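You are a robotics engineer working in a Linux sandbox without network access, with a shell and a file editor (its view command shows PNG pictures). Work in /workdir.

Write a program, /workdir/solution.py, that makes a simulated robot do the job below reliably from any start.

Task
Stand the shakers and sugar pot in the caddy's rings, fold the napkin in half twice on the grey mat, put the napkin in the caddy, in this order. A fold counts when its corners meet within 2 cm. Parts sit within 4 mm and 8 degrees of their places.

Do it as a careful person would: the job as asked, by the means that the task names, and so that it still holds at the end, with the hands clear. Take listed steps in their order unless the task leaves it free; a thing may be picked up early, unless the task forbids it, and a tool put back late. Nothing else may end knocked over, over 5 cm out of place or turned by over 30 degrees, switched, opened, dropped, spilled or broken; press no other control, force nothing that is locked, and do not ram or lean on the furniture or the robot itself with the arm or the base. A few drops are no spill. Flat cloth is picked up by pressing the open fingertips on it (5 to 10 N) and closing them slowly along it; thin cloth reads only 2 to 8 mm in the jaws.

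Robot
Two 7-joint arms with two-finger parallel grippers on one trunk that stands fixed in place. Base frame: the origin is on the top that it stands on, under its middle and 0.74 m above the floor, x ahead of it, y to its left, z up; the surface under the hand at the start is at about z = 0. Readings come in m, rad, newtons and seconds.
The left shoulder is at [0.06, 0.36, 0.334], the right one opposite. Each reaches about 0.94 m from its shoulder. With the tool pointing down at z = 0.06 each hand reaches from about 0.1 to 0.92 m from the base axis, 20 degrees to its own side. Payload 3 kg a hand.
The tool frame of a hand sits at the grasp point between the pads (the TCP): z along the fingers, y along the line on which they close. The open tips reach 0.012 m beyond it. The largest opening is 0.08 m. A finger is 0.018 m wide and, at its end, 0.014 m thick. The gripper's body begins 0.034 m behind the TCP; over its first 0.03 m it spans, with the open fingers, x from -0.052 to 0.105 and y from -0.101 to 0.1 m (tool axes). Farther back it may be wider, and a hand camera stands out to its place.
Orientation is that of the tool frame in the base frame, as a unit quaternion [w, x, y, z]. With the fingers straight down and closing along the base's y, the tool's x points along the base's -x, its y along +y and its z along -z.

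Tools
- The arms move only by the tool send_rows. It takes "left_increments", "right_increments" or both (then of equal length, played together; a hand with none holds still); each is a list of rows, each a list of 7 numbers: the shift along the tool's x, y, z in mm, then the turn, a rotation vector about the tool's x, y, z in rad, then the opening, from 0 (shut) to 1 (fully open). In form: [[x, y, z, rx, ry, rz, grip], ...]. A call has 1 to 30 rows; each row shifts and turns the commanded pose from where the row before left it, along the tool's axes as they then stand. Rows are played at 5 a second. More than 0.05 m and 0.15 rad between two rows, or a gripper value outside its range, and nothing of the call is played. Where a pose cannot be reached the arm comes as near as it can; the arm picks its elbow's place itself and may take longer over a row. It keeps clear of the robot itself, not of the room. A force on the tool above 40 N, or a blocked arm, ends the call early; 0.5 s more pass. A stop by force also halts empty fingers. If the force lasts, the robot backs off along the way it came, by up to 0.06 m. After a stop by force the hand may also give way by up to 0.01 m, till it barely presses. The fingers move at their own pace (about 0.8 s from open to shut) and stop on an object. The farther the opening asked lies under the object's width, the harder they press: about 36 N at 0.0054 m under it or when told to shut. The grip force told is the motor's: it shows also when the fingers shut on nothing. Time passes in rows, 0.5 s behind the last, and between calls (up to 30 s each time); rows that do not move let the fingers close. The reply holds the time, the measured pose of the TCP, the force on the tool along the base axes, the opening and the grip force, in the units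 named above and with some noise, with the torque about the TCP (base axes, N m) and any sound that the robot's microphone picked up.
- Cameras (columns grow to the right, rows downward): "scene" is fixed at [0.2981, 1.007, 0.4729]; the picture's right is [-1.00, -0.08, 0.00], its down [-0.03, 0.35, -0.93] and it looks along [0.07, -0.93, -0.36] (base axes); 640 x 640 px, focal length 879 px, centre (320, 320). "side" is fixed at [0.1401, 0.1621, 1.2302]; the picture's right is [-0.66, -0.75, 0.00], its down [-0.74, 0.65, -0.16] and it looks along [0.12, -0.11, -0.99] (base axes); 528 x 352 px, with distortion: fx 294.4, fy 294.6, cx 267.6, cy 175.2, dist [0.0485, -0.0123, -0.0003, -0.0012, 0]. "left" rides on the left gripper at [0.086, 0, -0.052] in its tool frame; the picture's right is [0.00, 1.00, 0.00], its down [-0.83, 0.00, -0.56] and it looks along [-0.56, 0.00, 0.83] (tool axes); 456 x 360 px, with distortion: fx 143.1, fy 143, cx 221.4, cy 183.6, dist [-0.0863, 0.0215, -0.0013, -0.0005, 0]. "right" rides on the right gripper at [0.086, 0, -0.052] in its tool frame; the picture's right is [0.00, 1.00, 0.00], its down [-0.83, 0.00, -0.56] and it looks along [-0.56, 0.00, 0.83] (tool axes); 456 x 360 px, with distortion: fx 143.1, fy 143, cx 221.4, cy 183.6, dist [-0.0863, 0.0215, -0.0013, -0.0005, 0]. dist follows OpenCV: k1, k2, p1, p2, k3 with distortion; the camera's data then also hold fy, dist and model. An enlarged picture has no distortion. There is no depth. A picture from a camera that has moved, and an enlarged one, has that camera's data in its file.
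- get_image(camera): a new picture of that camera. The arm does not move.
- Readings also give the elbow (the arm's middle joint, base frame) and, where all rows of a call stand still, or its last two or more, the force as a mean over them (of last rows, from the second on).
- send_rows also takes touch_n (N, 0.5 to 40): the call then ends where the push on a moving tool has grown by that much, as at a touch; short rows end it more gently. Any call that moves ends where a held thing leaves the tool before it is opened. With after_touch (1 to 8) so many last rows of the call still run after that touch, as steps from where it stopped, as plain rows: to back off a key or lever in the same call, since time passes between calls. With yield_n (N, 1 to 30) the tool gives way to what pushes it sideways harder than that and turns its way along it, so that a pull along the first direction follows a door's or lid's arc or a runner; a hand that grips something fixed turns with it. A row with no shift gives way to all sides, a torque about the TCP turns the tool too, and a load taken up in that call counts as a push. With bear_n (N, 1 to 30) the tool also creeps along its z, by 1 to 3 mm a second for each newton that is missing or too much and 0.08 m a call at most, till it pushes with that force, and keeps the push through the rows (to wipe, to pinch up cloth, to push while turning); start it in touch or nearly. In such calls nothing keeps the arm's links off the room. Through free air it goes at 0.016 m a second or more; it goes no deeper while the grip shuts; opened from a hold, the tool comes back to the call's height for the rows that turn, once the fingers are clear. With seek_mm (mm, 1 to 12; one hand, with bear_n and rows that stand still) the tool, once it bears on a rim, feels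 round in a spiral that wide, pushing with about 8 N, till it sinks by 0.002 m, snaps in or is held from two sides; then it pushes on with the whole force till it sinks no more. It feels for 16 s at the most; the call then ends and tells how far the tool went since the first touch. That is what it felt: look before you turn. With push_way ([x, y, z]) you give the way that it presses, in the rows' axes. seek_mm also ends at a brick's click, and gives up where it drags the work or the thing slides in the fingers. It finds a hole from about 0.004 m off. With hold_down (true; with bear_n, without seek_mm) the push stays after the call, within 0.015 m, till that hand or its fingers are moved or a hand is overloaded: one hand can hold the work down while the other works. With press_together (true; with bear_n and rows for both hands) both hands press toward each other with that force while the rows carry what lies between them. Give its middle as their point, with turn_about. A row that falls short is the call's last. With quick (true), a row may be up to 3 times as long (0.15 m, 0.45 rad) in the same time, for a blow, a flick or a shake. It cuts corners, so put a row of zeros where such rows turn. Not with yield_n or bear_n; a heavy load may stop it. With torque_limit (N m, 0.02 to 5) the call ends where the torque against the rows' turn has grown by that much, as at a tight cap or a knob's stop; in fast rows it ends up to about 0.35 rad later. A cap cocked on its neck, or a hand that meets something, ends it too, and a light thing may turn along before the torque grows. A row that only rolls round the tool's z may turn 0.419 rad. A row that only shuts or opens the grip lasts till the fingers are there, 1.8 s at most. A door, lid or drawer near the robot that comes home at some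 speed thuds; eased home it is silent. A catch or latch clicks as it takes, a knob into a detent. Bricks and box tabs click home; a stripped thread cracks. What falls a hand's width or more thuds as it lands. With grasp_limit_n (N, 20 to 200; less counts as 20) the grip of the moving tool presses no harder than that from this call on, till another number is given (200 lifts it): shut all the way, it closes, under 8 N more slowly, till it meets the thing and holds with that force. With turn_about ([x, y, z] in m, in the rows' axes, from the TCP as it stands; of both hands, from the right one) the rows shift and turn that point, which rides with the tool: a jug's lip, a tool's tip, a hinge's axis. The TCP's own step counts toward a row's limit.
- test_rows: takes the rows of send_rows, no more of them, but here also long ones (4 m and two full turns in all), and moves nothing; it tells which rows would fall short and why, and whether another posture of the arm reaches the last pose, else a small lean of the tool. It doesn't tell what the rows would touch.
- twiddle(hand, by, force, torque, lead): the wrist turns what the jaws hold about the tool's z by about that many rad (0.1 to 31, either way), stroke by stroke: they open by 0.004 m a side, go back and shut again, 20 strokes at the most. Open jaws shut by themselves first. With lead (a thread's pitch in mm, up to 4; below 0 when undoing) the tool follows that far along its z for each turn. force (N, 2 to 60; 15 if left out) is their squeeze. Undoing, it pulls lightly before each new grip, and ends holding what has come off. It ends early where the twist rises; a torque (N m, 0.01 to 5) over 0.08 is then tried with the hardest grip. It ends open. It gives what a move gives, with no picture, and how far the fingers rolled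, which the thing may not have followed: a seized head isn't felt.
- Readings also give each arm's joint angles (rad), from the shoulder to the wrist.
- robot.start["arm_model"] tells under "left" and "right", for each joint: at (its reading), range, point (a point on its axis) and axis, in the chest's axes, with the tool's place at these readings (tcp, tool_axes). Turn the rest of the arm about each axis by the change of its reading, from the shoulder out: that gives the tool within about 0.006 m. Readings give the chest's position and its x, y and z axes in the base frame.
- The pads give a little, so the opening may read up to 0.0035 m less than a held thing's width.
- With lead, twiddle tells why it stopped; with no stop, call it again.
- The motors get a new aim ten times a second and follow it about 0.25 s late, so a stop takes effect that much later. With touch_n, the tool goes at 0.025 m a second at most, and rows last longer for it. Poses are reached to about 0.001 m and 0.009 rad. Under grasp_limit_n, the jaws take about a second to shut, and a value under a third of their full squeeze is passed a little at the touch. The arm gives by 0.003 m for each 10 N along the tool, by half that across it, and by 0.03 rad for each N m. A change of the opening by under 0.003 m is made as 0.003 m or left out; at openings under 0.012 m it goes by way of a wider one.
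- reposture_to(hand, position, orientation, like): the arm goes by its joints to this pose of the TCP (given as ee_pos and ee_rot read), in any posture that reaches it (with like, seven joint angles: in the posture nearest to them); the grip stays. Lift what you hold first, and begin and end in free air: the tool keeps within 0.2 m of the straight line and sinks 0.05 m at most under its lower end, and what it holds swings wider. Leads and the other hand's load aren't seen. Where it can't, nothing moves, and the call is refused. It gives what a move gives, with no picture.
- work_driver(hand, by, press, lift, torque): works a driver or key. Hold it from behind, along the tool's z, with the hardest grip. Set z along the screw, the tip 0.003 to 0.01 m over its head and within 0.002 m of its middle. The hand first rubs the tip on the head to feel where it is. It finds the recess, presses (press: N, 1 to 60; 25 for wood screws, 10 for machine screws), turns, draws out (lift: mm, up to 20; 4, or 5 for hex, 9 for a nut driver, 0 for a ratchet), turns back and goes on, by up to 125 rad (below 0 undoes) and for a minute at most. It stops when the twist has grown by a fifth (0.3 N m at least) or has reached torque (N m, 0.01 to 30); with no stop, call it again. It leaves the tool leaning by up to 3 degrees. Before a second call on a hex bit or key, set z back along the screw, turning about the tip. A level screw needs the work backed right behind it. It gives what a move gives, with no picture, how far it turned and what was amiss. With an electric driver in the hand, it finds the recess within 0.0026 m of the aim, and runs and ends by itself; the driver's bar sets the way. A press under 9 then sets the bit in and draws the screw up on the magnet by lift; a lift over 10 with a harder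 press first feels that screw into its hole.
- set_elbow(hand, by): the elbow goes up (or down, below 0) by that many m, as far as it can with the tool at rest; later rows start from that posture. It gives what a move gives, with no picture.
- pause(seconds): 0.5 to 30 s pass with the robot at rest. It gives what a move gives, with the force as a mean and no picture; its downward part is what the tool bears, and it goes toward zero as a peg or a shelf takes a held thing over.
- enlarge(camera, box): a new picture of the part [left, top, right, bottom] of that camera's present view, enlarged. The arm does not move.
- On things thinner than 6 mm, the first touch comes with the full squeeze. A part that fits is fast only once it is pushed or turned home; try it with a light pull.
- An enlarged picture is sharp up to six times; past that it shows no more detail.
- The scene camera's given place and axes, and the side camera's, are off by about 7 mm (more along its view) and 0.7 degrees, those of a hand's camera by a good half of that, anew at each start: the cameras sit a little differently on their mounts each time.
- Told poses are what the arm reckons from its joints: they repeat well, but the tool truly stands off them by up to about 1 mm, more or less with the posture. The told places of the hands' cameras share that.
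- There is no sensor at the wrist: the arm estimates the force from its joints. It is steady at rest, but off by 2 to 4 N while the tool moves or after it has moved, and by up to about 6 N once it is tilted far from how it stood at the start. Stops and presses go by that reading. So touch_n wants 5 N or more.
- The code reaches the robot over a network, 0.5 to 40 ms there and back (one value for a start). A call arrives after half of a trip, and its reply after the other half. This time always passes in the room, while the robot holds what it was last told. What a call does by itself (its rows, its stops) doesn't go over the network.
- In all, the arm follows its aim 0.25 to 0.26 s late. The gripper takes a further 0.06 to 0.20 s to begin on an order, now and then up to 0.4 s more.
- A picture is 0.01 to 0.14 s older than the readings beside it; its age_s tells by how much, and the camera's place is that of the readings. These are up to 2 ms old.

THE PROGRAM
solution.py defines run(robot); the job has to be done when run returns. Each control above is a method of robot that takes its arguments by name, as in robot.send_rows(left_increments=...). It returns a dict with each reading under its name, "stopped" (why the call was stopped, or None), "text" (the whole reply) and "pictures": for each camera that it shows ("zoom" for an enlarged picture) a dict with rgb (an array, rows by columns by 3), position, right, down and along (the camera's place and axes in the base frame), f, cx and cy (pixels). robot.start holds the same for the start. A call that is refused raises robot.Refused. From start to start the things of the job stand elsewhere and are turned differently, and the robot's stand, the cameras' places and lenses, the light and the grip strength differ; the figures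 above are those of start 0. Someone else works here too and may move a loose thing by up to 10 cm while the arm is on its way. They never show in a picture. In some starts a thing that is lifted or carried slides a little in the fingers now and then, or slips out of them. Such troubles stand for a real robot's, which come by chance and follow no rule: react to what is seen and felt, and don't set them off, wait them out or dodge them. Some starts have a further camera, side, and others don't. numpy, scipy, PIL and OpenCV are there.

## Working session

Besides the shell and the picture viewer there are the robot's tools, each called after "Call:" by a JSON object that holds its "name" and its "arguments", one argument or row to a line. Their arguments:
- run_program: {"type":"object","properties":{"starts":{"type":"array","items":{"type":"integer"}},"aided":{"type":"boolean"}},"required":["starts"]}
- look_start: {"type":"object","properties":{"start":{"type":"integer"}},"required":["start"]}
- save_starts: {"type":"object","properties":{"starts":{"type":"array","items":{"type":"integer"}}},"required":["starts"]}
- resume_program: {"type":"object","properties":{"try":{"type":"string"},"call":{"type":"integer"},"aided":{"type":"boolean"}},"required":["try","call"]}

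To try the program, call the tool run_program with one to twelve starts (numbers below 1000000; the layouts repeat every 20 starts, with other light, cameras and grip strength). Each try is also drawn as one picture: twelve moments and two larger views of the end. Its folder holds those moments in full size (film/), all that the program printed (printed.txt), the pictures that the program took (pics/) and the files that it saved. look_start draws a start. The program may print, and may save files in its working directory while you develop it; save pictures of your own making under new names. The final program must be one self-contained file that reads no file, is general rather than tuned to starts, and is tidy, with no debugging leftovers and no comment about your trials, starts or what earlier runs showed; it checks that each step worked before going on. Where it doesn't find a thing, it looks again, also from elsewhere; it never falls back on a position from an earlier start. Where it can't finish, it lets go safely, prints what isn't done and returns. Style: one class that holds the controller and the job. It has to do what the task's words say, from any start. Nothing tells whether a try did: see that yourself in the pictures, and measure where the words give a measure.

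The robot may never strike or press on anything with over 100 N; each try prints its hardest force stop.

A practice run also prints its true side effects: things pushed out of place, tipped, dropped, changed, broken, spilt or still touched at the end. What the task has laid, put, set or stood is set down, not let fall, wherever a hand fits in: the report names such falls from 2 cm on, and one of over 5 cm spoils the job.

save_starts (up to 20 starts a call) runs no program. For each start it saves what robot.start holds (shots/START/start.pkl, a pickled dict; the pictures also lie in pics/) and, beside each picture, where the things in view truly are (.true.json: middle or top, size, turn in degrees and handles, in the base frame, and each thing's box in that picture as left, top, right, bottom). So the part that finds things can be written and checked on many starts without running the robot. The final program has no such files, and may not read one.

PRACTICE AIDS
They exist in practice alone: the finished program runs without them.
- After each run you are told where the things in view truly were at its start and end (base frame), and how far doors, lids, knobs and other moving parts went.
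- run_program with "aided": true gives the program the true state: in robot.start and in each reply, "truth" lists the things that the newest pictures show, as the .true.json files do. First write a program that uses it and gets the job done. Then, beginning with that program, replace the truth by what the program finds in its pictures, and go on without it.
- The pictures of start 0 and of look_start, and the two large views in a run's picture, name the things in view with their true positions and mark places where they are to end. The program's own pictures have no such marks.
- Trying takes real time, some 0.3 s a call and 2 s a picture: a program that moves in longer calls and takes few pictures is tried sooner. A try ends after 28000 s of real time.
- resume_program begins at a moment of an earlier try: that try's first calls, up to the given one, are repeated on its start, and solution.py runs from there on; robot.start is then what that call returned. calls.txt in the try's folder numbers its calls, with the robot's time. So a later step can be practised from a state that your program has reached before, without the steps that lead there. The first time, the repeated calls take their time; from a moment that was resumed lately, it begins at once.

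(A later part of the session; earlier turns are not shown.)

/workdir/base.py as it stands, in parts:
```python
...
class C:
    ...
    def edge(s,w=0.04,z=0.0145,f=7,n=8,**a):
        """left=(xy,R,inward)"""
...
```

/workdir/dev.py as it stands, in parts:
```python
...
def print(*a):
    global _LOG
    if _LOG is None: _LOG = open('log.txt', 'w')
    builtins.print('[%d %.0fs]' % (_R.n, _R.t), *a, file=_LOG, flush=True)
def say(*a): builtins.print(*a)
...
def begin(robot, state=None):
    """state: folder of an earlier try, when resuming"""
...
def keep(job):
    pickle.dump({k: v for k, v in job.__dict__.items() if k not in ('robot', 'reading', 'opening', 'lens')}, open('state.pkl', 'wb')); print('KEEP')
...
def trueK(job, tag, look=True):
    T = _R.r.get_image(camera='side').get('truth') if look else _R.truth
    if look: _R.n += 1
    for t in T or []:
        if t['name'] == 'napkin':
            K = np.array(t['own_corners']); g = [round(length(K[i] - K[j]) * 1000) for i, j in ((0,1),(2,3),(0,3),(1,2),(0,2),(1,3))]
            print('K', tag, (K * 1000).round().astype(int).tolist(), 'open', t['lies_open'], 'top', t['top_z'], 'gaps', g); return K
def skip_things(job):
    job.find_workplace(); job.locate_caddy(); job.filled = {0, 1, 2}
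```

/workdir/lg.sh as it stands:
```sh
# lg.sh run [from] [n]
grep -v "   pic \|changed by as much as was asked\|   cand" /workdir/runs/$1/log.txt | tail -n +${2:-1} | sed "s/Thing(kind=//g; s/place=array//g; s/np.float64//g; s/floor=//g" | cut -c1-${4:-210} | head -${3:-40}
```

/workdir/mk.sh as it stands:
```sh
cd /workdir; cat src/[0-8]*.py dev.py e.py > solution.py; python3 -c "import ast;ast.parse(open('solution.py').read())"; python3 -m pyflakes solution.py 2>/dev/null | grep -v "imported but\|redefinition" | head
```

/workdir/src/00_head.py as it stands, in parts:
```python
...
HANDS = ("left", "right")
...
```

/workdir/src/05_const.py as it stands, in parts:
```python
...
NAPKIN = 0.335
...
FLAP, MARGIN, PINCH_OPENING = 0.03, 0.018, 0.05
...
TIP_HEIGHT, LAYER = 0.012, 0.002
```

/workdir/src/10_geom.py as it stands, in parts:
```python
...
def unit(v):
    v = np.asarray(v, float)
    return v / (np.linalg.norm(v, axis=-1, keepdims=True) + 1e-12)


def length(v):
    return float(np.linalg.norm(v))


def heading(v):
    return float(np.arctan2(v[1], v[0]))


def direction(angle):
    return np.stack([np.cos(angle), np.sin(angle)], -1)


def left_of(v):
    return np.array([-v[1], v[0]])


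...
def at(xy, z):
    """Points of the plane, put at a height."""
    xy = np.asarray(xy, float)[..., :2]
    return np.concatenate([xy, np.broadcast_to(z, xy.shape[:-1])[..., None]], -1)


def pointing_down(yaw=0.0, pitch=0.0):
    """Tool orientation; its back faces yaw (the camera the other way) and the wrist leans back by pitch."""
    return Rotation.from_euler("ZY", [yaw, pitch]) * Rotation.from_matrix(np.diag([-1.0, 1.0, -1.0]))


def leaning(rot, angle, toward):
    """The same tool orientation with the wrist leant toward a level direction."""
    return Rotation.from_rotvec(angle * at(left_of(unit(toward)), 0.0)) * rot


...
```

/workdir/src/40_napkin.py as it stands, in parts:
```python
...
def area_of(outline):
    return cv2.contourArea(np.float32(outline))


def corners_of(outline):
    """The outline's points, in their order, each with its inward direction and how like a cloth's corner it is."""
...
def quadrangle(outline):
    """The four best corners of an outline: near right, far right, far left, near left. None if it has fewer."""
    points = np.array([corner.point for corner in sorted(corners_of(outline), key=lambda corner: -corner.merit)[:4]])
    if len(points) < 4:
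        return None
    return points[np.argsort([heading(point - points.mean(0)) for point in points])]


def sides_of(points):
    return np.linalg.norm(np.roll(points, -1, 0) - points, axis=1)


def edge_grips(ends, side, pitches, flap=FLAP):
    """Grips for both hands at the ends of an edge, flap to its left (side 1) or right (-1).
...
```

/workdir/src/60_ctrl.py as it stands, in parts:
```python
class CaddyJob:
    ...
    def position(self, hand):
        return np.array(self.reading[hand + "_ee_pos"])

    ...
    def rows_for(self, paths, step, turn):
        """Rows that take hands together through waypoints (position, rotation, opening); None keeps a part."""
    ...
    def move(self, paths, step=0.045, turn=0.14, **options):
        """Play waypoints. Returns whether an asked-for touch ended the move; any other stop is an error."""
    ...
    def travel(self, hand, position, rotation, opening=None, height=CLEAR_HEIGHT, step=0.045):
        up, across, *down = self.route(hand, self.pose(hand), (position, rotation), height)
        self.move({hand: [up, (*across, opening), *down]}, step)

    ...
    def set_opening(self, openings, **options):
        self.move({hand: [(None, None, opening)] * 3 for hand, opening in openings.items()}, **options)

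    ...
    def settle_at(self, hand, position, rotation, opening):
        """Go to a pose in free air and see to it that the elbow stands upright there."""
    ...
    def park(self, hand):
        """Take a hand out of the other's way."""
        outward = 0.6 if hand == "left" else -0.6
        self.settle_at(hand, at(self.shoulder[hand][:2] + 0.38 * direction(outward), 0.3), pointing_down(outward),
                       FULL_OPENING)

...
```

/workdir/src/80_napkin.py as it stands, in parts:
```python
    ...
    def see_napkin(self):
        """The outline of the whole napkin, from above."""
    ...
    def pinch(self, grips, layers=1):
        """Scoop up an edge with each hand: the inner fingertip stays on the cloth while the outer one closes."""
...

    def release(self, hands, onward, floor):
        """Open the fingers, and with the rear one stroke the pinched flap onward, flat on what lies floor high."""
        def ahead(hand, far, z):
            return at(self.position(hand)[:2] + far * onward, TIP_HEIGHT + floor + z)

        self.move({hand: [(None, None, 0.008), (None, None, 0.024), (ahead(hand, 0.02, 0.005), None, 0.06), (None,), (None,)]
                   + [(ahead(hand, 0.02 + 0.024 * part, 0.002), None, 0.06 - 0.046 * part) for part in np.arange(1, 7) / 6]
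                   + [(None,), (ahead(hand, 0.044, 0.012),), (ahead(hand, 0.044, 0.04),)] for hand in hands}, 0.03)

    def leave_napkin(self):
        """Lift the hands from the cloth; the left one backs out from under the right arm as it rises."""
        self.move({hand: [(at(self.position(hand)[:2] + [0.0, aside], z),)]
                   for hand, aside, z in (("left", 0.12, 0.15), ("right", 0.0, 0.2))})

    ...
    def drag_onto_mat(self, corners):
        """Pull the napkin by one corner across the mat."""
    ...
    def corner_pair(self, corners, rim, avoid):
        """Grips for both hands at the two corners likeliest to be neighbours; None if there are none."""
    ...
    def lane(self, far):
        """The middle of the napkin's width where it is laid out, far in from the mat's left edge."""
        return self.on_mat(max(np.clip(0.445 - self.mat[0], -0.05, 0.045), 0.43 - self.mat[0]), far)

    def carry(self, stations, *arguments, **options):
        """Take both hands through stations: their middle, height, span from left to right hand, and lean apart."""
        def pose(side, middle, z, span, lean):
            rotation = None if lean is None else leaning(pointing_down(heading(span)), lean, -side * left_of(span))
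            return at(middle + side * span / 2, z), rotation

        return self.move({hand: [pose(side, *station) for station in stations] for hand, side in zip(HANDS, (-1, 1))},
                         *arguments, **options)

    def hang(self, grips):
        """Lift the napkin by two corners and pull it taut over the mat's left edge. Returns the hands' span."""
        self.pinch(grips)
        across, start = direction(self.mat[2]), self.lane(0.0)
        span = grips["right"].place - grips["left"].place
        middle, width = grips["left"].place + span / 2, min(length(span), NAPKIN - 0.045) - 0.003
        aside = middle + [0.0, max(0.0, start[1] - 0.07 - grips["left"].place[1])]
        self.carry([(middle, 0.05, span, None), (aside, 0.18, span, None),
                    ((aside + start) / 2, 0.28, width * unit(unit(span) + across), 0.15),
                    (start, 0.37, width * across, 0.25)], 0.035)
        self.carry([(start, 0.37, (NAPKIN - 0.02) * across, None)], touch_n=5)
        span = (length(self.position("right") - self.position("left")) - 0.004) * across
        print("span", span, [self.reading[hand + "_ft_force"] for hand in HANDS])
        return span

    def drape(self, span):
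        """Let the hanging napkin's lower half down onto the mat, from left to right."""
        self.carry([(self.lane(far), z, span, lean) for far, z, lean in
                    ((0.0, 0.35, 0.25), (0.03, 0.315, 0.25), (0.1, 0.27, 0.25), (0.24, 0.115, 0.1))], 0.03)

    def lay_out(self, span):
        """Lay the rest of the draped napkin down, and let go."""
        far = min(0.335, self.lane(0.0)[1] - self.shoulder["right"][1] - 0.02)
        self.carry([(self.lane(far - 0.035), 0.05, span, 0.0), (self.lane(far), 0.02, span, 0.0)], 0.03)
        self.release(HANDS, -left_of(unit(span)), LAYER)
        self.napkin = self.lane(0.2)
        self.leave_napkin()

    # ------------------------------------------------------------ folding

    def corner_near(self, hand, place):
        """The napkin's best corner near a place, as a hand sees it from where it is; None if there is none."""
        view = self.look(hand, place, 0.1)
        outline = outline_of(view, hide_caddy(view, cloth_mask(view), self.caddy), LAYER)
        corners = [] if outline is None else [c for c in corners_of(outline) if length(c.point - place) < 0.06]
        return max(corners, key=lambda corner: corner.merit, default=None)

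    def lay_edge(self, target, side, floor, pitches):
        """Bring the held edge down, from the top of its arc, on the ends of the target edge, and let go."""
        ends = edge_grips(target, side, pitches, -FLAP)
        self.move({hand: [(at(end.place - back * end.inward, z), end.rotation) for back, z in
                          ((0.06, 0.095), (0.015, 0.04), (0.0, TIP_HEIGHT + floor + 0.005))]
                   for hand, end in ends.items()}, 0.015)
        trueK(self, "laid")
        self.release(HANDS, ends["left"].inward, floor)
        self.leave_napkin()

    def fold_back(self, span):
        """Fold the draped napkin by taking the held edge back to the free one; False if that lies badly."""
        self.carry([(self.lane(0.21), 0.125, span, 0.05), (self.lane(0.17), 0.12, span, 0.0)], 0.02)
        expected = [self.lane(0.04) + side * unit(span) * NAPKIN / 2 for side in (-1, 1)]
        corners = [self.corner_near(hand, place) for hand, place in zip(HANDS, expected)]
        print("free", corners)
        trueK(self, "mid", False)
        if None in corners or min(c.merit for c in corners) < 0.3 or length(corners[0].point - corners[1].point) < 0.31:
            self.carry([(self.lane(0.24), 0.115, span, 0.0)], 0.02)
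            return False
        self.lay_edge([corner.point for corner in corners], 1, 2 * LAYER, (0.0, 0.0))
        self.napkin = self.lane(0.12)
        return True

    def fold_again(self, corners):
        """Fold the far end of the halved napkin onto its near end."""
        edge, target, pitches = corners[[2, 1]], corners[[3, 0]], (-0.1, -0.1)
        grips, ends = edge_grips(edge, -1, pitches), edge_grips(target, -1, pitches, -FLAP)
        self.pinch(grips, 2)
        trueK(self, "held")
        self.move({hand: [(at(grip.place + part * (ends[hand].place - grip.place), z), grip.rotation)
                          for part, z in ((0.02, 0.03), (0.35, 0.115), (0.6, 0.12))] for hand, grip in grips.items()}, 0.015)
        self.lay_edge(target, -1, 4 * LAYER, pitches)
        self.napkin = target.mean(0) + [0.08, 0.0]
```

```bash
cd /workdir && for r in 012 013 014 015 017; do echo == $r; cat runs/${r}_start1/printed.txt | cut -c1-200 | head -16; done
```

```text
== 012
go right [ 0.58  -0.356  0.1  ] err [-0.9 -1.5  0. ] F [0.2, 0.8, -0.1] w 0.04 None t 309.8 q [ 0.09  0.32 -0.08  2.33  0.05  0.49 -0.03]
go left [ 0.295 -0.351  0.1  ] err [-0.9 -0.3  0.2] F [1.7, -1.9, 0.2] w 0.041 None t 314.7 q [ 1.14  0.92  0.16  1.27 -0.16  0.96  1.33]
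go left [ 0.295 -0.351  0.018] err [-0.3 -0.2  0.7] F [-0.1, -1.5, 2.1] w 0.041 None t 315.8 q [ 1.16  1.07  0.14  1.22 -0.16  0.87  1.33]
go right [ 0.58  -0.356  0.018] err [ 0.1 -1.4  0.6] F [0.5, -0.7, -0.4] w 0.04 None t 315.8 q [ 0.07  0.54 -0.05  2.28  0.08  0.32 -0.05]
left [ 0.2944 -0.3331  0.0133] [ 0.6 -1.9  6.9] 0.0018 None
right [ 0.5808 -0.3381  0.0135] [ 0.6 -1.9  6.2] 0.003 None
NAP pinched {'centre': [0.451, -0.199, 0.002], 'top_z': 0.026, 'own_corners': [[0.278, -0.333, 0.021], [0.585, -0.337, 0.026], [0.623, -0.04, 0.001], [0.285, -0.039, 0.006]], 'lies_open': 0.92}
go left [ 0.304 -0.073  0.024] err [ 0.4  1.3 -2.9] F [4.9, 0.5, 1.1] w 0.0018 None t 327.9 q [ 0.93  0.49  0.1   2.36 -0.18  0.29  1.19]
go right [ 0.602 -0.074  0.024] err [-3.1  0.5 -5.4] F [-3.1, -1.0, -0.8] w 0.0019 None t 327.9 q [ 0.5   0.7  -0.01  1.94  0.    0.52  0.49]
NAP laid {'centre': [0.454, -0.116, 0.004], 'top_z': 0.032, 'own_corners': [[0.287, -0.071, 0.029], [0.604, -0.073, 0.032], [0.623, -0.038, 0.001], [0.285, -0.037, 0.007]], 'lies_open': 0.5}
go left [ 0.304 -0.073  0.024] err [-0.   1.3 -3.1] F [2.0, 0.0, -0.1] w 0.072 None t 330.5 q [ 0.93  0.49  0.1   2.36 -0.18  0.29  1.19]
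go right [ 0.602 -0.074  0.024] err [-2.7  0.5 -5.3] F [0.3, 0.2, -0.6] w 0.0722 None t 330.5 q [ 0.5   0.7  -0.01  1.94  0.    0.52  0.49]
go left [ 0.304 -0.073  0.1  ] err [ 0.4  1.3 -2.6] F [2.3, 0.4, -0.4] w 0.072 None t 332.2 q [ 0.88  0.29  0.16  2.41 -0.12  0.46  1.14]
go right [ 0.602 -0.074  0.1  ] err [-2.   0.5 -4.7] F [0.6, -0.2, -0.2] w 0.0722 None t 332.2 q [ 0.5   0.53 -0.01  1.98  0.    0.64  0.49]
go left [0.35 0.25 0.25] err [-0.6  0.8 -1.6] F [2.1, -0.8, -1.2] w 0.072 None t 335.3 q [ 0.48 -0.66 -0.13  2.92 -0.11  0.89  0.44]
NAP  {'centre': [0.455, -0.114, 0.002], 'top_z': 0.014, 'own_corners': [[0.291, -0.026, 0.002], [0.614, -0.046, 0.011], [0.624, -0.038, 0.001], [0.284, -0.036, 0.003]], 'lies_open': 0.5}
== 013
go left [ 0.604 -0.06   0.1  ] err [ 0.3  0.  -0.2] F [1.9, -1.9, -0.6] w 0.039 None t 343.2 q [ 0.42  0.7   0.25  1.71 -0.09  0.68 -0.89]
go right [ 0.607 -0.183  0.1  ] err [-0.9  0.8 -0.5] F [-1.0, -2.0, -0.4] w 0.04 None t 343.2 q [ 0.12  0.44  0.18  2.15  0.08  0.52 -1.36]
edge left [ 0.5858 -0.0616  0.0148] [ 6.2 -0.9  7.8] 0.0018 None
edge right [ 0.5878 -0.1814  0.0148] [ 0.6 -0.5  6.2] 0.0038 None
NAP pinched {'centre': [0.456, -0.114, 0.004], 'top_z': 0.029, 'own_corners': [[0.295, -0.027, 0.001], [0.584, -0.056, 0.024], [0.624, -0.048, 0.001], [0.288, -0.038, 0.002]], 'lies_open': 0.47}
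go left [ 0.322 -0.051  0.027] err [0.1 0.  0.3] F [2.6, -3.0, 0.2] w 0.0018 None t 357.4 q [ 0.72  0.48  0.22  2.45 -0.2   0.14 -0.47]
go right [ 0.32  -0.172  0.027] err [-0.5 -0.3 -1.1] F [-0.3, 0.1, 1.4] w 0.0034 None t 357.4 q [ 0.12  0.32  0.55  2.92  0.52 -0.14 -1.45]
NAP laid {'centre': [0.37, -0.109, 0.005], 'top_z': 0.033, 'own_corners': [[0.285, -0.023, 0.001], [0.322, -0.047, 0.031], [0.391, -0.065, 0.003], [0.282, -0.037, 0.001]], 'lies_open': 0.26}
NAP  {'centre': [0.369, -0.108, 0.005], 'top_z': 0.028, 'own_corners': [[0.286, -0.02, 0.001], [0.297, -0.044, 0.021], [0.391, -0.084, 0.004], [0.282, -0.036, 0.001]], 'lies_open': 0.25}
[33, 119, 16, 104, 123, 26]
== 014
0 [(array([ 0.6115, -0.0565,  0.014 ]), array([ 5.1, -1.9,  4.9]), 0.0407), (array([ 0.6134, -0.186 ,  0.0141]), array([ 2.9, -0.6,  4.8]), 0.0409)]
1 [(array([ 0.6054, -0.0572,  0.0142]), array([ 5.8, -1.7,  6.7]), 0.0298), (array([ 0.6083, -0.1861,  0.0137]), array([ 3.2, -0.9,  5.1]), 0.0302)]
2 [(array([ 0.6006, -0.0573,  0.0141]), array([ 2.6, -1.8,  5.1]), 0.0197), (array([ 0.603 , -0.1856,  0.0137]), array([3.2, 0.6, 8.1]), 0.0202)]
3 [(array([ 0.5961, -0.0576,  0.0144]), array([ 4.4, -1.3,  6.9]), 0.0097), (array([ 0.5974, -0.1857,  0.014 ]), array([ 1.7, -0.1,  7.2]), 0.0102)]
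4 [(array([ 0.5911, -0.0572,  0.0145]), array([ 2.6, -0.2,  6.3]), 0.002), (array([ 0.5918, -0.186 ,  0.0141]), array([ 2.2, -0.4,  7. ]), 0.0036)]
NAP  {'centre': [0.457, -0.112, 0.003], 'top_z': 0.018, 'own_corners': [[0.297, -0.02, 0.001], [0.592, -0.06, 0.015], [0.594, -0.042, 0.0], [0.289, -0.033, 0.002]], 'lies_open': 0.47}
== 015
  K start [[275, -368, 1], [600, -374, 1], [622, -39, 1], [284, -38, 5]] open 0.98 top 0.008 gaps [325, 338, 330, 336, 478, 461]
edge left [ 0.2909 -0.3396  0.0132] [ 2.3 -4.4  8.6] 0.0019 None
edge right [ 0.5844 -0.3463  0.0135] [ 0.4 -1.6  7.7] 0.0022 None
  K held [[277, -337, 6], [595, -345, 24], [622, -40, 1], [285, -42, 6]] open 0.94 top 0.024 gaps [319, 337, 295, 307, 455, 434]
  K laid [[287, -72, 8], [616, -71, 22], [621, -38, 1], [290, -35, 7]] open 0.5 top 0.022 gaps [329, 331, 37, 39, 336, 328]
  K free [[291, -31, 14], [614, -46, 6], [622, -37, 1], [287, -37, 6]] open 0.5 top 0.015 gaps [323, 335, 11, 13, 331, 327]
iron F [array([ 2.2, -1.6, -0.3]), array([-0.4, -0.5, -1.2])]
  K ironed [[294, -24, 12], [619, -43, 2], [622, -37, 1], [286, -37, 3]] open 0.5 top 0.015 gaps [326, 336, 18, 7, 328, 333]
  K f1 [[294, -24, 12], [619, -43, 2], [622, -37, 1], [286, -37, 3]] open 0.5 top 0.015 gaps [326, 336, 18, 7, 328, 333]
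== 017
edge right [ 0.5898 -0.3455  0.0135] [-0.3 -3.1  7.9] 0.002 None
ins 30 pinned 28.0 L 335.7 D 308.5 flap 31.5 cornerz-tip 12.1  land 18.4 z 12 far moved -0.9
edge right [ 0.64   -0.122   0.0135] [1.3 2.  6.5] 0.0018 None
ins 30 pinned 31.0 L 329.7 D 301.7 flap 38.3 cornerz-tip -1.2  land 22.5 z 1 far moved 0.0
edge right [ 0.6147 -0.3652  0.0135] [ 1.  -2.3  6.3] 0.0016 None
ins 18 pinned 17.9 L 326.1 D 321.2 flap 18.8 cornerz-tip 11.8  land 6.9 z 13 far moved 0.0
edge right [ 0.671  -0.1136  0.0135] [-0.1  1.   7. ] 0.0 None
ins 18 pinned 20.0 L 329.5 D 345.2 flap -5.2 cornerz-tip -7.0  land -26.5 z 1 far moved 0.0
edge right [ 0.6174 -0.3935  0.0132] [ 0.5 -1.   8.4] 0.0035 None
ins 24 pinned 23.5 L 318.9 D 304.0 flap 36.0 cornerz-tip 20.5  land 14.9 z 19 far moved 0.0
edge right [ 0.6925 -0.1731  0.0135] [-0.2  1.6  7.7] 0.0018 None
ins 24 pinned 25.2 L 322.4 D 298.7 flap 41.3 cornerz-tip -0.9  land 19.0 z 1 far moved 0.0
edge right [ 0.6363 -0.4     0.0134] [ 0.5 -0.7  6.7] 0.0022 None
ins 36 pinned 34.5 L 319.4 D 288.4 flap 51.6 cornerz-tip 15.6  land 29.3 z 9 far moved 0.0
edge right [ 0.6896 -0.2651  0.0459] [ 0.9 -0.8  0.5] 0.0 None
ins 36 pinned 90.6 L 320.0 D 261.1 flap 78.9 cornerz-tip -19.4  land 58.8 z 1 far moved 0.0
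```

```bash
cd /workdir && cat > e.py <<'EOF'
import re
@guarded
def run(robot):
    job=begin(robot); job.park('left'); D=pointing_down(0); A=np.array
    job.settle_at('right',A([0.59,-0.08,0.18]),D,0.05); job.travel('left',A([0.29,-0.08,0.1]),D)
    def lean(v): return leaning(D,length(v),v) if length(v) else D
    def far(vl,vr,z,xl):
        ys=np.arange(-0.14,-0.43,-0.02)
        P={h:[(A([x,-0.08,0.1]),D),(A([x,-0.1,z]),lean(v))]+[(A([x,y,z]),) for y in ys] for h,x,v in (('left',xl,vl),('right',xl+0.3,vr))}
        rows,_=job.rows_for(P,1.0,3.0)
        t=robot.test_rows(left_increments=rows['left'].tolist(),right_increments=rows['right'].tolist())['text']
        m=re.findall(r'\(row (\d+): the arm (\w+ \w+ \w+ \w+|is \w+)',t)
        return ' ok' if not m else '%2d'%(14+(min(int(a) for a,b in m)-4)*2)+m[0][1].split()[-1][0]
    R=((0,0),(0,-.25),(0,-.5),(0,-.75),(.2,-.3),(.2,0),(0,.3)); say(R)
    for z,xl in ((0.33,0.28),(0.29,0.28)):
        for vl in ((0,.25),(0,.45),(0,.65),(0,.9),(.25,.45),(-.2,.45)):
            say(z,vl,*[far(vl,vr,z,xl) for vr in R])
EOF
sh mk.sh
```

```text
(no output)
```

Call:
{"name": "run_program", "arguments": {
  "starts": [1],
  "aided": true
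}}

```text
start 1: the program ran to its end; ended at 10 s after 87 calls; force stops 0; side effects: none; picture: runs/031_start1/film.png
truly, at the start (base frame, m): shaker middle [0.232, 0.28, 0.037], turned 112.0 degrees; shaker middle [0.421, 0.312, 0.037], turned 122.0 degrees; sugar pot middle [0.34, 0.346, 0.037], turned 117.0 degrees; napkin middle [0.276, 0.108, 0.014], its own corners [[0.219, 0.187, 0.001], [0.19, 0.031, 0.001], [0.351, 0.022, 0.001], [0.353, 0.205, 0.001]], 30% lying open; grey mat top [0.4, -0.285, 0.0], turned 90.0 degrees; caddy top [0.575, 0.125, 0.005], turned 90.0 degrees; caddy middle [0.544, 0.125, 0.013], turned 90.0 degrees
truly, at the end (base frame, m): shaker middle [0.232, 0.28, 0.037], turned 112.0 degrees; shaker middle [0.421, 0.312, 0.037], turned 122.0 degrees; sugar pot middle [0.34, 0.346, 0.037], turned 117.0 degrees; napkin middle [0.276, 0.108, 0.014], its own corners [[0.219, 0.187, 0.001], [0.19, 0.031, 0.001], [0.351, 0.022, 0.001], [0.353, 0.205, 0.001]], 30% lying open; grey mat top [0.4, -0.285, 0.0], turned 90.0 degrees; caddy top [0.575, 0.125, 0.005], turned 90.0 degrees; caddy middle [0.544, 0.125, 0.013], turned 90.0 degrees
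((0, 0), (0, -0.25), (0, -0.5), (0, -0.75), (0.2, -0.3), (0.2, 0), (0, 0.3))
0.33 (0, 0.25) 30o 40o  ok  ok  ok 40o 20o
0.33 (0, 0.45)  ok  ok  ok  ok  ok  ok 32o
0.33 (0, 0.65)  ok  ok  ok  ok  ok  ok  ok
0.33 (0, 0.9)  ok  ok  ok  ok  ok  ok  ok
0.33 (0.25, 0.45) 34o  ok  ok  ok  ok  ok 20o
0.33 (-0.2, 0.45)  ok  ok  ok  ok  ok  ok  ok
0.29 (0, 0.25)  ok  ok  ok  ok  ok  ok 22o
0.29 (0, 0.45)  ok  ok  ok  ok  ok  ok  ok
0.29 (0, 0.65)  ok  ok  ok  ok  ok  ok  ok
0.29 (0, 0.9)  ok  ok  ok  ok  ok  ok  ok
0.29 (0.25, 0.45)  ok  ok  ok  ok  ok  ok 22o
0.29 (-0.2, 0.45)  ok  ok  ok  ok  ok  ok  ok
```

```bash
cd /workdir && python3 - <<'EOF'
s=open('src/80_napkin.py').read()
a=s.index('    def release(self'); b=s.index('    def leave_napkin')
s=s[:a]+'''    def release(self, hands, onward, floor):
        """Open the fingers, and with the rear one stroke the pinched flap onward, flat on what lies floor high."""
        places = {hand: self.position(hand)[:2] for hand in hands}

        def ahead(hand, far, z):
            return at(places[hand] + far * onward, TIP_HEIGHT + floor + z)

        self.move({hand: [(None, None, 0.008), (None, None, 0.024), (ahead(hand, 0.02, 0.005), None, 0.06), (None,), (None,)] for hand in hands}, 0.03)
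        if len(hands) == 2: trueK(self, "opened")
        self.move({hand: [(ahead(hand, 0.02 + 0.024 * part, 0.002), None, 0.06 - 0.046 * part) for part in np.arange(1, 7) / 6]
                   + [(None,), (ahead(hand, 0.044, 0.012),), (ahead(hand, 0.044, 0.04),)] for hand in hands}, 0.03)

'''+s[b:]
a=s.index('    def carry(self'); b=s.index('    def corner_near')
s=s[:a]+'''    def carry(self, stations, *arguments, **options):
        """Take both hands through stations: their middle, height, span from left to right hand, and lean apart."""
        def pose(side, middle, z, span, lean):
            rotation = None if lean is None else leaning(pointing_down(heading(span)), lean * (0.85 - 0.15 * side),
                                                         -side * left_of(span))
            return at(middle + side * span / 2, z), rotation

        return self.move({hand: [pose(side, *station) for station in stations] for hand, side in zip(HANDS, (-1, 1))},
                         *arguments, **options)

    def hang(self, grips, layers):
        """Lift the napkin by two corners and pull it taut over the mat's left edge. Returns the hands' span."""
        self.pinch(grips, layers)
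        across, start = direction(self.mat[2]), self.lane(0.02)
        span = grips["right"].place - grips["left"].place
        middle, width = grips["left"].place + span / 2, min(length(span), NAPKIN - 0.045) - 0.003
        aside = middle + [0.0, max(0.0, start[1] - 0.07 - grips["left"].place[1])]
        self.carry([(middle, 0.05, span, None), (aside, 0.18, span, None),
                    ((aside + start) / 2, 0.28, width * unit(unit(span) + across), 0.2),
                    (start, 0.37, width * across, 0.35)], 0.035)
        self.carry([(start, 0.37, (NAPKIN - 0.02) * across, None)], touch_n=5)
        span = (length(self.position("right") - self.position("left")) - 0.004) * across
        print("span", span, [self.reading[hand + "_ft_force"] for hand in HANDS])
        return span

    def lay_out(self, span):
        """Lay the hanging napkin out over the mat from left to right, and let go."""
        end = min(0.335, self.lane(0.0)[1] - self.shoulder["right"][1] - 0.01)
        self.carry([(self.lane(far), z, span, lean) for far, z, lean in
                    ((0.0, 0.35, 0.35), (0.03, 0.315, 0.35), (0.11, 0.27, 0.35), (0.24, 0.12, 0.15),
                     (end - 0.025, 0.05, 0.0), (end, 0.02, 0.0))], 0.03)
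        self.release(HANDS, -left_of(unit(span)), LAYER)
        self.napkin = self.lane(0.2)
        self.leave_napkin()

    # ------------------------------------------------------------ folding

'''+s[b:]
a=s.index('    def fold_back'); b=s.index('    def fold_again')
s=s[:a]+'''    def fold_hanging(self, span):
        """Trail the hanging napkin's lower half onto the mat and lay the held edge back on the free one.

        Returns False, with the napkin hanging again, if its free corners don't lie well.
        """
        self.carry([(self.lane(far), z, span, lean) for far, z, lean in ((0.1, 0.36, 0.5), (0.315, 0.355, 0.5))], 0.03)
        trueK(self, "hang")
        self.carry([(self.lane(far), z, span, lean) for far, z, lean in
                    ((0.285, 0.315, 0.5), (0.185, 0.28, 0.45), (0.02, 0.2, 0.2), (-0.01, 0.115, 0.0),
                     (0.035, 0.125, 0.0), (0.075, 0.12, 0.0))], 0.025)
        expected = [self.lane(0.21) + side * unit(span) * NAPKIN / 2 for side in (-1, 1)]
        corners = [self.corner_near(hand, place) for hand, place in zip(HANDS, expected)]
        print("free", [c and ((c.point * 1000).round(), round(c.merit, 2)) for c in corners])
        trueK(self, "mid", False)
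        if None in corners or min(c.merit for c in corners) < 0.3 or length(corners[0].point - corners[1].point) < 0.31:
            self.carry([(self.lane(0.04), 0.37, span, 0.35)], 0.03)
            return False
        self.lay_edge([corner.point for corner in corners], -1, 2 * LAYER, (0.0, 0.0))
        self.napkin = self.lane(0.12)
        return True

'''+s[b:]
s=s.replace("ends = edge_grips(target, side, pitches, -FLAP)\n        self.move","ends = edge_grips(target, side, pitches, -FLAP)\n        self.move")
open('src/80_napkin.py','w').write(s)
EOF
cat > e.py <<'EOF'
@guarded
def run(robot):
    job=begin(robot); skip_things(job); avoid=[]; draped=False
    for k in range(6):
        o=job.see_napkin(); trueK(job,k,False); C=corners_of(o); A=area_of(o)/NAPKIN**2
        print('C',[((c.point*1000).round().astype(int).tolist(),round(c.merit,2)) for c in C],round(A,3))
        g=job.corner_pair(C,len(o),avoid) if k else None
        if not g: job.drag_onto_mat(C); continue
        try: span=job.hang(g,1 if draped else 2.5)
        except RuntimeError as e:
            print('MISS',e)
            if 'caught' not in str(e): raise
            job.set_opening({h:0.05 for h in HANDS}); job.leave_napkin(); continue
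        if draped and (job.fold_hanging(span) or job.fold_hanging(span)): break
        job.lay_out(span); draped=True; avoid=[job.lane(0.36)+[d,0] for d in (-0.167,0.167)]
    o=job.see_napkin(); K=trueK(job,'fold1',False); Q=quadrangle(o); print('Q',(Q*1000).round().astype(int).tolist(),sides_of(Q))
    keep(job)
    job.fold_again(Q)
    o=job.see_napkin(); K=trueK(job,'fold2',False); Q=quadrangle(o); print('Q',(Q*1000).round().astype(int).tolist(),sides_of(Q))
    keep(job)
EOF
sh mk.sh
```

```text
(no output)
```

Call:
{"name": "run_program", "arguments": {
  "starts": [1,5,13,2,7],
  "aided": true
}}

```text
start 1: the program ran to its end; ended at 169 s after 82 calls; force stops 0; side effects: spring napkin is still touched; picture: runs/032_start1/film.png
truly, at the start (base frame, m): shaker middle [0.232, 0.28, 0.037], turned 112.0 degrees; shaker middle [0.421, 0.312, 0.037], turned 122.0 degrees; sugar pot middle [0.34, 0.346, 0.037], turned 117.0 degrees; napkin middle [0.276, 0.108, 0.014], its own corners [[0.219, 0.187, 0.001], [0.19, 0.031, 0.001], [0.351, 0.022, 0.001], [0.353, 0.205, 0.001]], 30% lying open; grey mat top [0.4, -0.285, 0.0], turned 90.0 degrees; caddy top [0.575, 0.125, 0.005], turned 90.0 degrees; caddy middle [0.544, 0.125, 0.013], turned 90.0 degrees
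truly, at the end (base frame, m): shaker middle [0.232, 0.28, 0.037], turned 112.0 degrees; shaker middle [0.421, 0.312, 0.037], turned 122.0 degrees; sugar pot middle [0.34, 0.346, 0.037], turned 117.0 degrees; napkin middle [0.371, -0.158, 0.004], its own corners [[0.278, -0.233, 0.001], [0.282, -0.227, 0.002], [0.292, -0.236, 0.008], [0.281, -0.223, 0.001]], 26% lying open; grey mat top [0.4, -0.285, 0.0], turned 90.0 degrees; caddy top [0.575, 0.125, 0.005], turned 90.0 degrees; caddy middle [0.544, 0.125, 0.013], turned 90.0 degrees
EXC d(hand, 0.044, 0.04),)] for hand in hands}, 0.03)
               ^^^^^^^^^^^^^^^^^^^^^^^^^^^^^^^^^^^^^^^^^^^^^^^^^^^^^^^^^^^^^^^^^^^^^^^^^^^^^^^^^^^^^^^^^^^^^^^^
  File "solution.py", line 619, in move
    raise RuntimeError("an arm fell short of its aim")
RuntimeError: an arm fell short of its aim

start 5: the program ran to its end; ended at 180 s after 82 calls; force stops 0; side effects: spring napkin is still touched; picture: runs/032_start5/film.png
truly, at the start (base frame, m): shaker middle [0.239, 0.242, 0.037], turned 112.0 degrees; shaker middle [0.349, 0.246, 0.037], turned 105.0 degrees; sugar pot middle [0.331, 0.344, 0.037], turned 70.0 degrees; napkin middle [0.276, 0.108, 0.014], its own corners [[0.219, 0.187, 0.001], [0.19, 0.031, 0.001], [0.351, 0.022, 0.001], [0.353, 0.205, 0.001]], 30% lying open; grey mat top [0.4, -0.285, 0.0], turned 90.0 degrees; caddy top [0.575, 0.125, 0.005], turned 90.0 degrees; caddy middle [0.544, 0.125, 0.013], turned 90.0 degrees
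truly, at the end (base frame, m): shaker middle [0.239, 0.242, 0.037], turned 112.0 degrees; shaker middle [0.349, 0.246, 0.037], turned 105.0 degrees; sugar pot middle [0.331, 0.344, 0.037], turned 70.0 degrees; napkin middle [0.341, -0.141, 0.004], its own corners [[0.271, -0.233, 0.002], [0.276, -0.233, 0.003], [0.28, -0.23, 0.015], [0.277, -0.234, 0.001]], 26% lying open; grey mat top [0.4, -0.285, 0.0], turned 90.0 degrees; caddy top [0.575, 0.125, 0.005], turned 90.0 degrees; caddy middle [0.544, 0.125, 0.013], turned 90.0 degrees
EXC ^^^^^^^^^^^^^^^^^^^^^^^^^^^^^^^^^^^^^^^^^^^^^^^^^^^^^^^^^^^^^^^^^^^^^^^^^^^^^^^^^^^^^^^^^^^^^^
  File "solution.py", line 617, in move
    raise RuntimeError(stopped)
RuntimeError: stopped in row 9 (left hand): the arm was blocked (arm near the other arm); the commanded pose is now the measured one

start 13: the program ran to its end; ended at 150 s after 71 calls; force stops 1, the hardest at 60 N; side effects: none; picture: runs/032_start13/film.png
truly, at the start (base frame, m): shaker middle [0.132, 0.218, 0.037], turned 95.0 degrees; shaker middle [0.311, 0.205, 0.037], turned 75.0 degrees; sugar pot middle [0.24, 0.234, 0.037], turned 127.0 degrees; napkin middle [0.226, 0.058, 0.014], its own corners [[0.169, 0.137, 0.001], [0.14, -0.019, 0.001], [0.301, -0.028, 0.001], [0.303, 0.155, 0.001]], 30% lying open; grey mat top [0.35, -0.335, 0.0], turned 90.0 degrees; caddy top [0.525, 0.075, 0.005], turned 90.0 degrees; caddy middle [0.494, 0.075, 0.013], turned 90.0 degrees
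truly, at the end (base frame, m): shaker middle [0.132, 0.218, 0.037], turned 95.0 degrees; shaker middle [0.311, 0.205, 0.037], turned 75.0 degrees; sugar pot middle [0.24, 0.234, 0.037], turned 127.0 degrees; napkin middle [0.442, -0.194, 0.003], its own corners [[0.288, -0.281, 0.016], [0.598, -0.266, 0.014], [0.601, -0.274, 0.001], [0.274, -0.28, 0.007]], 52% lying open; grey mat top [0.35, -0.335, 0.0], turned 90.0 degrees; caddy top [0.525, 0.075, 0.005], turned 90.0 degrees; caddy middle [0.494, 0.075, 0.013], turned 90.0 degrees
EXC ~~~~~^^^^^^^^^^^^^^^^^^^^^^^^^^^^^^^^^^^^^^^^^^^^^^^
  File "solution.py", line 617, in move
    raise RuntimeError(stopped)
RuntimeError: stopped in row 20 (left hand): the force on the tool passed its limit at 60 N (the readings are from after the stop); the commanded pose is now the measured one

start 2: the program ran to its end; ended at 69 s after 35 calls; force stops 0; side effects: none; picture: runs/032_start2/film.png
truly, at the start (base frame, m): shaker middle [0.093, 0.122, 0.037], turned 121.0 degrees; shaker middle [0.362, 0.236, 0.037], turned 91.0 degrees; sugar pot middle [0.284, 0.255, 0.037], turned 125.0 degrees; napkin middle [0.276, 0.108, 0.014], its own corners [[0.219, 0.187, 0.001], [0.19, 0.031, 0.001], [0.351, 0.022, 0.001], [0.353, 0.205, 0.001]], 30% lying open; grey mat top [0.4, -0.285, 0.0], turned 90.0 degrees; caddy top [0.575, 0.125, 0.005], turned 90.0 degrees; caddy middle [0.544, 0.125, 0.013], turned 90.0 degrees
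truly, at the end (base frame, m): shaker middle [0.093, 0.122, 0.037], turned 121.0 degrees; shaker middle [0.362, 0.236, 0.037], turned 91.0 degrees; sugar pot middle [0.284, 0.255, 0.037], turned 125.0 degrees; napkin middle [0.432, -0.261, 0.004], its own corners [[0.299, -0.064, 0.005], [0.257, -0.393, 0.001], [0.506, -0.439, 0.001], [0.534, -0.118, 0.001]], 79% lying open; grey mat top [0.4, -0.285, 0.0], turned 90.0 degrees; caddy top [0.575, 0.125, 0.005], turned 90.0 degrees; folded purple t-shirt middle [0.541, -0.694, 0.052], turned -90.0 degrees; folded purple t-shirt middle [0.547, -0.7, 0.031], turned -89.0 degrees; folded purple t-shirt middle [0.55, -0.695, 0.01], turned -91.0 degrees; pink t-shirt middle [0.287, -0.716, 0.033], its own corners (two of the hem, then the upper outer ends) [[0.271, -0.763, 0.001], [0.274, -0.698, 0.001], [0.27, -0.63, 0.001], [0.326, -0.78, 0.001]], the middle of its top edge [0.284, -0.672, 0.04], 18% lying open
EXC File "solution.py", line 639, in travel
    self.move({hand: [up, (*across, opening), *down]}, step)
    ~~~~~~~~~^^^^^^^^^^^^^^^^^^^^^^^^^^^^^^^^^^^^^^^^^^^^^^^
  File "solution.py", line 619, in move
    raise RuntimeError("an arm fell short of its aim")
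RuntimeError: an arm fell short of its aim

start 7: the program ran to its end; ended at 168 s after 78 calls; force stops 0; side effects: spring napkin is still touched; picture: runs/032_start7/film.png
truly, at the start (base frame, m): shaker middle [0.125, 0.198, 0.037], turned 65.0 degrees; shaker middle [0.417, 0.291, 0.037], turned 123.0 degrees; sugar pot middle [0.284, 0.267, 0.037], turned 100.0 degrees; napkin middle [0.276, 0.108, 0.014], its own corners [[0.219, 0.187, 0.001], [0.19, 0.031, 0.001], [0.351, 0.022, 0.001], [0.353, 0.205, 0.001]], 30% lying open; grey mat top [0.4, -0.285, 0.0], turned 90.0 degrees; caddy top [0.575, 0.125, 0.005], turned 90.0 degrees; caddy middle [0.544, 0.125, 0.013], turned 90.0 degrees
truly, at the end (base frame, m): shaker middle [0.125, 0.198, 0.037], turned 65.0 degrees; shaker middle [0.417, 0.291, 0.037], turned 123.0 degrees; sugar pot middle [0.284, 0.267, 0.037], turned 100.0 degrees; napkin middle [0.377, -0.147, 0.01], its own corners [[0.292, -0.22, 0.016], [0.335, -0.222, 0.032], [0.335, -0.23, 0.028], [0.288, -0.222, 0.001]], 26% lying open; grey mat top [0.4, -0.285, 0.0], turned 90.0 degrees; caddy top [0.575, 0.125, 0.005], turned 90.0 degrees; caddy middle [0.544, 0.125, 0.013], turned 90.0 degrees
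EXC ^^^^^^^^^^^^^^^^^^^^^^^^^^^^^^^^^^^^^^^^^^^^^^^^^^^^^
               for hand, end in ends.items()}, 0.015)
               ^^^^^^^^^^^^^^^^^^^^^^^^^^^^^^^^^^^^^^
  File "solution.py", line 619, in move
    raise RuntimeError("an arm fell short of its aim")
RuntimeError: an arm fell short of its aim
```

```bash
cd /workdir; for s in 1 5 7 13 2; do echo == $s; sh lg.sh 032_start$s 5 30 170 | grep -v "File\|\^\^\|^    \|Traceback\|^$\|span\|KEEP\|Runtime\| C \[" | sed 's/ open.*gaps/ g/; s/array//g'; done
```

```text
== 1
[38 76s] pinch [(([ 0.5254, -0.1933,  0.0243]), 0.0018), (([ 0.5251, -0.4556,  0.0247]), 0.0018)]
[43 90s] K g [339, 310, 315, 211, 389, 437]
[49 103s] K 2 [[310, -72, 1], [645, -136, 1], [597, -356, 7], [294, -404, 7]] g [341, 307, 332, 225, 404, 442]
[54 115s] pinch [(([ 0.3254, -0.1068,  0.0245]), 0.002), (([ 0.6167, -0.1637,  0.0239]), 0.002)]
[58 123s] K hang [[275, -337, 342], [616, -326, 344], [613, -326, 34], [298, -328, 36]] g [341, 315, 307, 310, 457, 443]
[61 129s] free [(([ 300., -231.]), (0.82)), (([ 620., -231.]), (0.74))]
[61 129s] K mid [[275, -91, 107], [613, -90, 109], [621, -227, 1], [301, -231, 1]] g [338, 320, 178, 175, 387, 359]
[63 132s] K laid [[297, -200, 8], [621, -201, 9], [621, -235, 1], [308, -230, 1]] g [324, 313, 33, 35, 326, 314]
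[65 134s] K g [327, 322, 27, 31, 327, 324]
[70 144s] K fold1 [[296, -237, 17], [622, -221, 16], [622, -235, 1], [295, -232, 2]] g [326, 327, 16, 21, 326, 327]
[70 144s] Q [[295, -241], [623, -233], [638, -75], [288, -78]] [0.3284 0.159  0.3498 0.1637]
[75 158s] pinch [(([ 0.6075, -0.0911,  0.0253]), 0.0018), (([ 0.5956, -0.212 ,  0.0251]), 0.0044)]
[76 158s] K held [[297, -233, 17], [596, -217, 26], [596, -231, 9], [297, -228, 2]] g [300, 299, 16, 22, 299, 300]
[79 164s] K laid [[281, -235, 10], [325, -224, 29], [327, -238, 10], [283, -225, 3]] g [49, 46, 12, 24, 46, 49]
[81 167s] K g [13, 34, 12, 28, 34, 9]
[82 169s]    >> release right hand out of reach, approached as far as the arm can: row 8 (row 8: the arm would meet the other arm; short by 0.01 m and 0.0 rad)
== 5
[39 76s] pinch [(([ 0.4836, -0.1525,  0.0252]), 0.0028), (([ 0.5167, -0.4264,  0.0237]), 0.0022)]
[44 93s] K g [339, 315, 191, 206, 399, 364]
[49 104s] K 2 [[225, -164, 1], [562, -120, 1], [596, -358, 7], [284, -394, 18]] g [340, 314, 238, 240, 419, 391]
[54 117s] pinch [(([ 0.249 , -0.1928,  0.0247]), 0.0022), (([ 0.5483, -0.1513,  0.0237]), 0.002)]
[58 124s] K hang [[271, -337, 345], [613, -328, 344], [607, -355, 35], [284, -371, 42]] g [342, 323, 305, 310, 458, 449]
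[61 129s] free [(([ 292., -230.]), (0.78)), (([ 616., -229.]), (0.7))]
[61 129s] K mid [[273, -91, 106], [613, -90, 109], [615, -227, 1], [291, -230, 1]] g [340, 324, 175, 174, 383, 367]
[63 132s] K laid [[289, -200, 8], [614, -199, 9], [617, -230, 1], [291, -232, 1]] g [325, 326, 33, 32, 329, 325]
[65 136s] K g [329, 327, 26, 25, 332, 326]
[70 146s] K fold1 [[287, -226, 12], [615, -219, 14], [617, -230, 1], [290, -232, 1]] g [328, 327, 13, 17, 330, 326]
[70 146s] Q [[288, -228], [618, -227], [634, -67], [284, -67]] [0.3297 0.1612 0.3502 0.1611]
[75 160s] pinch [(([ 0.6029, -0.0819,  0.0247]), 0.0022), (([ 0.5888, -0.2054,  0.0243]), 0.0024)]
[76 160s] K held [[290, -222, 13], [590, -219, 37], [588, -224, 11], [293, -229, 1]] g [301, 295, 14, 27, 298, 299]
[79 166s] K laid [[279, -226, 6], [320, -224, 37], [319, -229, 11], [285, -228, 2]] g [51, 35, 7, 26, 40, 50]
[81 178s] K g [6, 44, 7, 43, 49, 4]
[82 180s]    >> release left hand out of reach, approached as far as the arm can: row 9 (row 9: the arm would meet the other arm; short by 0.02 m and 0.0 rad) | right han
== 7
[38 75s] pinch [(([ 0.5166, -0.153 ,  0.0247]), 0.0016), (([ 0.5059, -0.4244,  0.0243]), 0.0021)]
[43 88s] K g [312, 310, 297, 221, 396, 410]
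[49 101s] K 2 [[341, -51, 1], [644, -124, 1], [612, -360, 4], [297, -351, 23]] g [312, 316, 304, 238, 411, 415]
[54 113s] pinch [(([ 0.3535, -0.0859,  0.025 ]), 0.0018), (([ 0.6159, -0.1548,  0.0228]), 0.0021)]
[58 121s] K hang [[276, -337, 343], [614, -328, 345], [614, -363, 40], [290, -371, 40]] g [338, 324, 305, 307, 455, 447]
[61 126s] free [(([ 297., -233.]), (0.67)), (([ 612., -227.]), (0.92))]
[61 126s] K mid [[275, -92, 107], [614, -91, 108], [616, -225, 3], [290, -226, 5]] g [339, 326, 169, 170, 381, 366]
[63 129s] K laid [[296, -202, 8], [614, -198, 8], [616, -231, 3], [290, -227, 5]] g [318, 326, 26, 33, 321, 325]
[65 136s] K g [321, 327, 27, 30, 324, 326]
[70 146s] K fold1 [[295, -228, 17], [614, -217, 17], [616, -231, 2], [289, -229, 1]] g [319, 327, 17, 21, 321, 326]
[70 146s] Q [[288, -235], [613, -231], [632, -73], [288, -69]] [0.3255 0.1582 0.3448 0.1655]
[75 161s] pinch [(([ 0.5993, -0.0897,  0.0249]), 0.0023), (([ 0.5857, -0.2078,  0.0236]), 0.0029)]
[76 161s] K held [[297, -223, 17], [585, -216, 14], [584, -224, 10], [291, -223, 1]] g [288, 293, 17, 9, 287, 294]
[78 168s]    >> lay_edge left hand out of reach, approached as far as the arm can: row 9 (row 9: the arm would meet the other arm; short by 0.014 m and 0.0 rad)
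== 13
[38 77s] pinch [(([ 0.4621, -0.2077,  0.0244]), 0.0017), (([ 0.4593, -0.4767,  0.0262]), 0.002)]
[43 89s] K g [330, 316, 248, 169, 364, 399]
[48 100s] K 2 [[297, -110, 1], [633, -167, 2], [594, -366, 6], [281, -376, 10]] g [341, 313, 267, 203, 392, 409]
[53 112s] pinch [(([ 0.3123, -0.1414,  0.0249]), 0.002), (([ 0.6091, -0.1918,  0.0251]), 0.002)]
[57 120s] K hang [[259, -386, 342], [601, -376, 345], [595, -403, 38], [277, -428, 42]] g [342, 319, 303, 308, 453, 447]
[60 125s] free [(([ 289., -287.]), (0.76)), (([ 599., -272.]), (0.62))]
[60 125s] K mid [[258, -140, 106], [601, -139, 108], [601, -270, 1], [280, -270, 21]] g [343, 322, 157, 169, 382, 357]
[62 128s] K laid [[286, -257, 9], [598, -242, 9], [601, -272, 1], [277, -276, 16]] g [312, 324, 22, 31, 315, 323]
[64 130s] K g [313, 326, 20, 24, 317, 324]
[69 142s] K fold1 [[288, -281, 16], [598, -266, 14], [601, -274, 1], [274, -280, 7]] g [310, 327, 17, 16, 313, 324]
[69 142s] Q [[273, -279], [600, -271], [615, -113], [266, -121]] [0.3273 0.1586 0.3491 0.1581]
[71 150s]    >> travel stopped in row 20 (left hand): the force on the tool passed its limit at 60 N (the readings are from after the stop); the commanded pose is now the
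== 2
[35 69s]    >> travel left hand out of reach, approached as far as the arm can: row 22 (row 22: the arm would meet the other arm; short by 0.043 m and 0.035 rad)
[35 69s] MISS an arm fell short of its aim
```

```bash
cd /workdir && python3 - <<'EOF'
import cv2,glob,numpy as np
ims=[]
for r in ('032_start7','032_start13'):
    im=cv2.imread(f'runs/{r}/film.png'); print(im.shape)
    f=sorted(glob.glob(f'runs/{r}/film/*.png')); a=cv2.imread(f[-1]); print(a.shape); ims.append(a)
h=min(i.shape[0] for i in ims)
cv2.imwrite('v/m.png',np.hstack([i[:h] for i in ims]))
EOF
grep -A3 "60 N" runs/032_start13/log.txt | head -5 | cut -c1-300; grep -n "K opened" runs/032_start{1,5,7,13}/log.txt | cut -c1-140
```

```text
(1000, 1280, 3)
(400, 640, 3)
(1000, 1280, 3)
(400, 640, 3)
[71 150s]    >> travel stopped in row 20 (left hand): the force on the tool passed its limit at 60 N (the readings are from after the stop); the commanded pose is now the measured one
[71 150s] Traceback (most recent call last):
  File "solution.py", line 1233, in run
    try: f(robot)
--
runs/032_start1/log.txt:20:[43 90s] K opened [[314, -45, 1], [647, -111, 1], [594, -315, 6], [287, -358, 22]] open 0.83 top 0.022 gaps [339,
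runs/032_start1/log.txt:33:[65 134s] K opened [[295, -210, 17], [622, -209, 17], [621, -235, 1], [299, -231, 1]] open 0.51 top 0.018 gaps [3
runs/032_start1/log.txt:41:[81 167s] K opened [[278, -232, 9], [286, -222, 11], [310, -232, 20], [282, -222, 3]] open 0.26 top 0.026 gaps [1
runs/032_start5/log.txt:20:[44 93s] K opened [[226, -165, 1], [562, -120, 1], [592, -324, 5], [278, -348, 15]] open 0.69 top 0.028 gaps [339
runs/032_start5/log.txt:33:[65 136s] K opened [[286, -209, 12], [615, -209, 15], [617, -230, 1], [290, -232, 1]] open 0.51 top 0.016 gaps [3
runs/032_start5/log.txt:41:[81 178s] K opened [[279, -226, 3], [285, -226, 4], [326, -227, 17], [285, -228, 1]] open 0.25 top 0.027 gaps [6,
runs/032_start7/log.txt:19:[43 88s] K opened [[341, -51, 1], [644, -124, 1], [609, -342, 4], [299, -344, 20]] open 0.78 top 0.027 gaps [312,
runs/032_start7/log.txt:32:[65 136s] K opened [[293, -205, 16], [614, -205, 18], [616, -231, 3], [289, -228, 2]] open 0.52 top 0.018 gaps [3
runs/032_start13/log.txt:20:[43 89s] K opened [[308, -97, 1], [631, -167, 1], [588, -330, 6], [272, -342, 8]] open 0.72 top 0.027 gaps [330,
runs/032_start13/log.txt:33:[64 130s] K opened [[285, -262, 16], [598, -257, 18], [601, -274, 1], [275, -279, 11]] open 0.52 top 0.022 gaps 
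```

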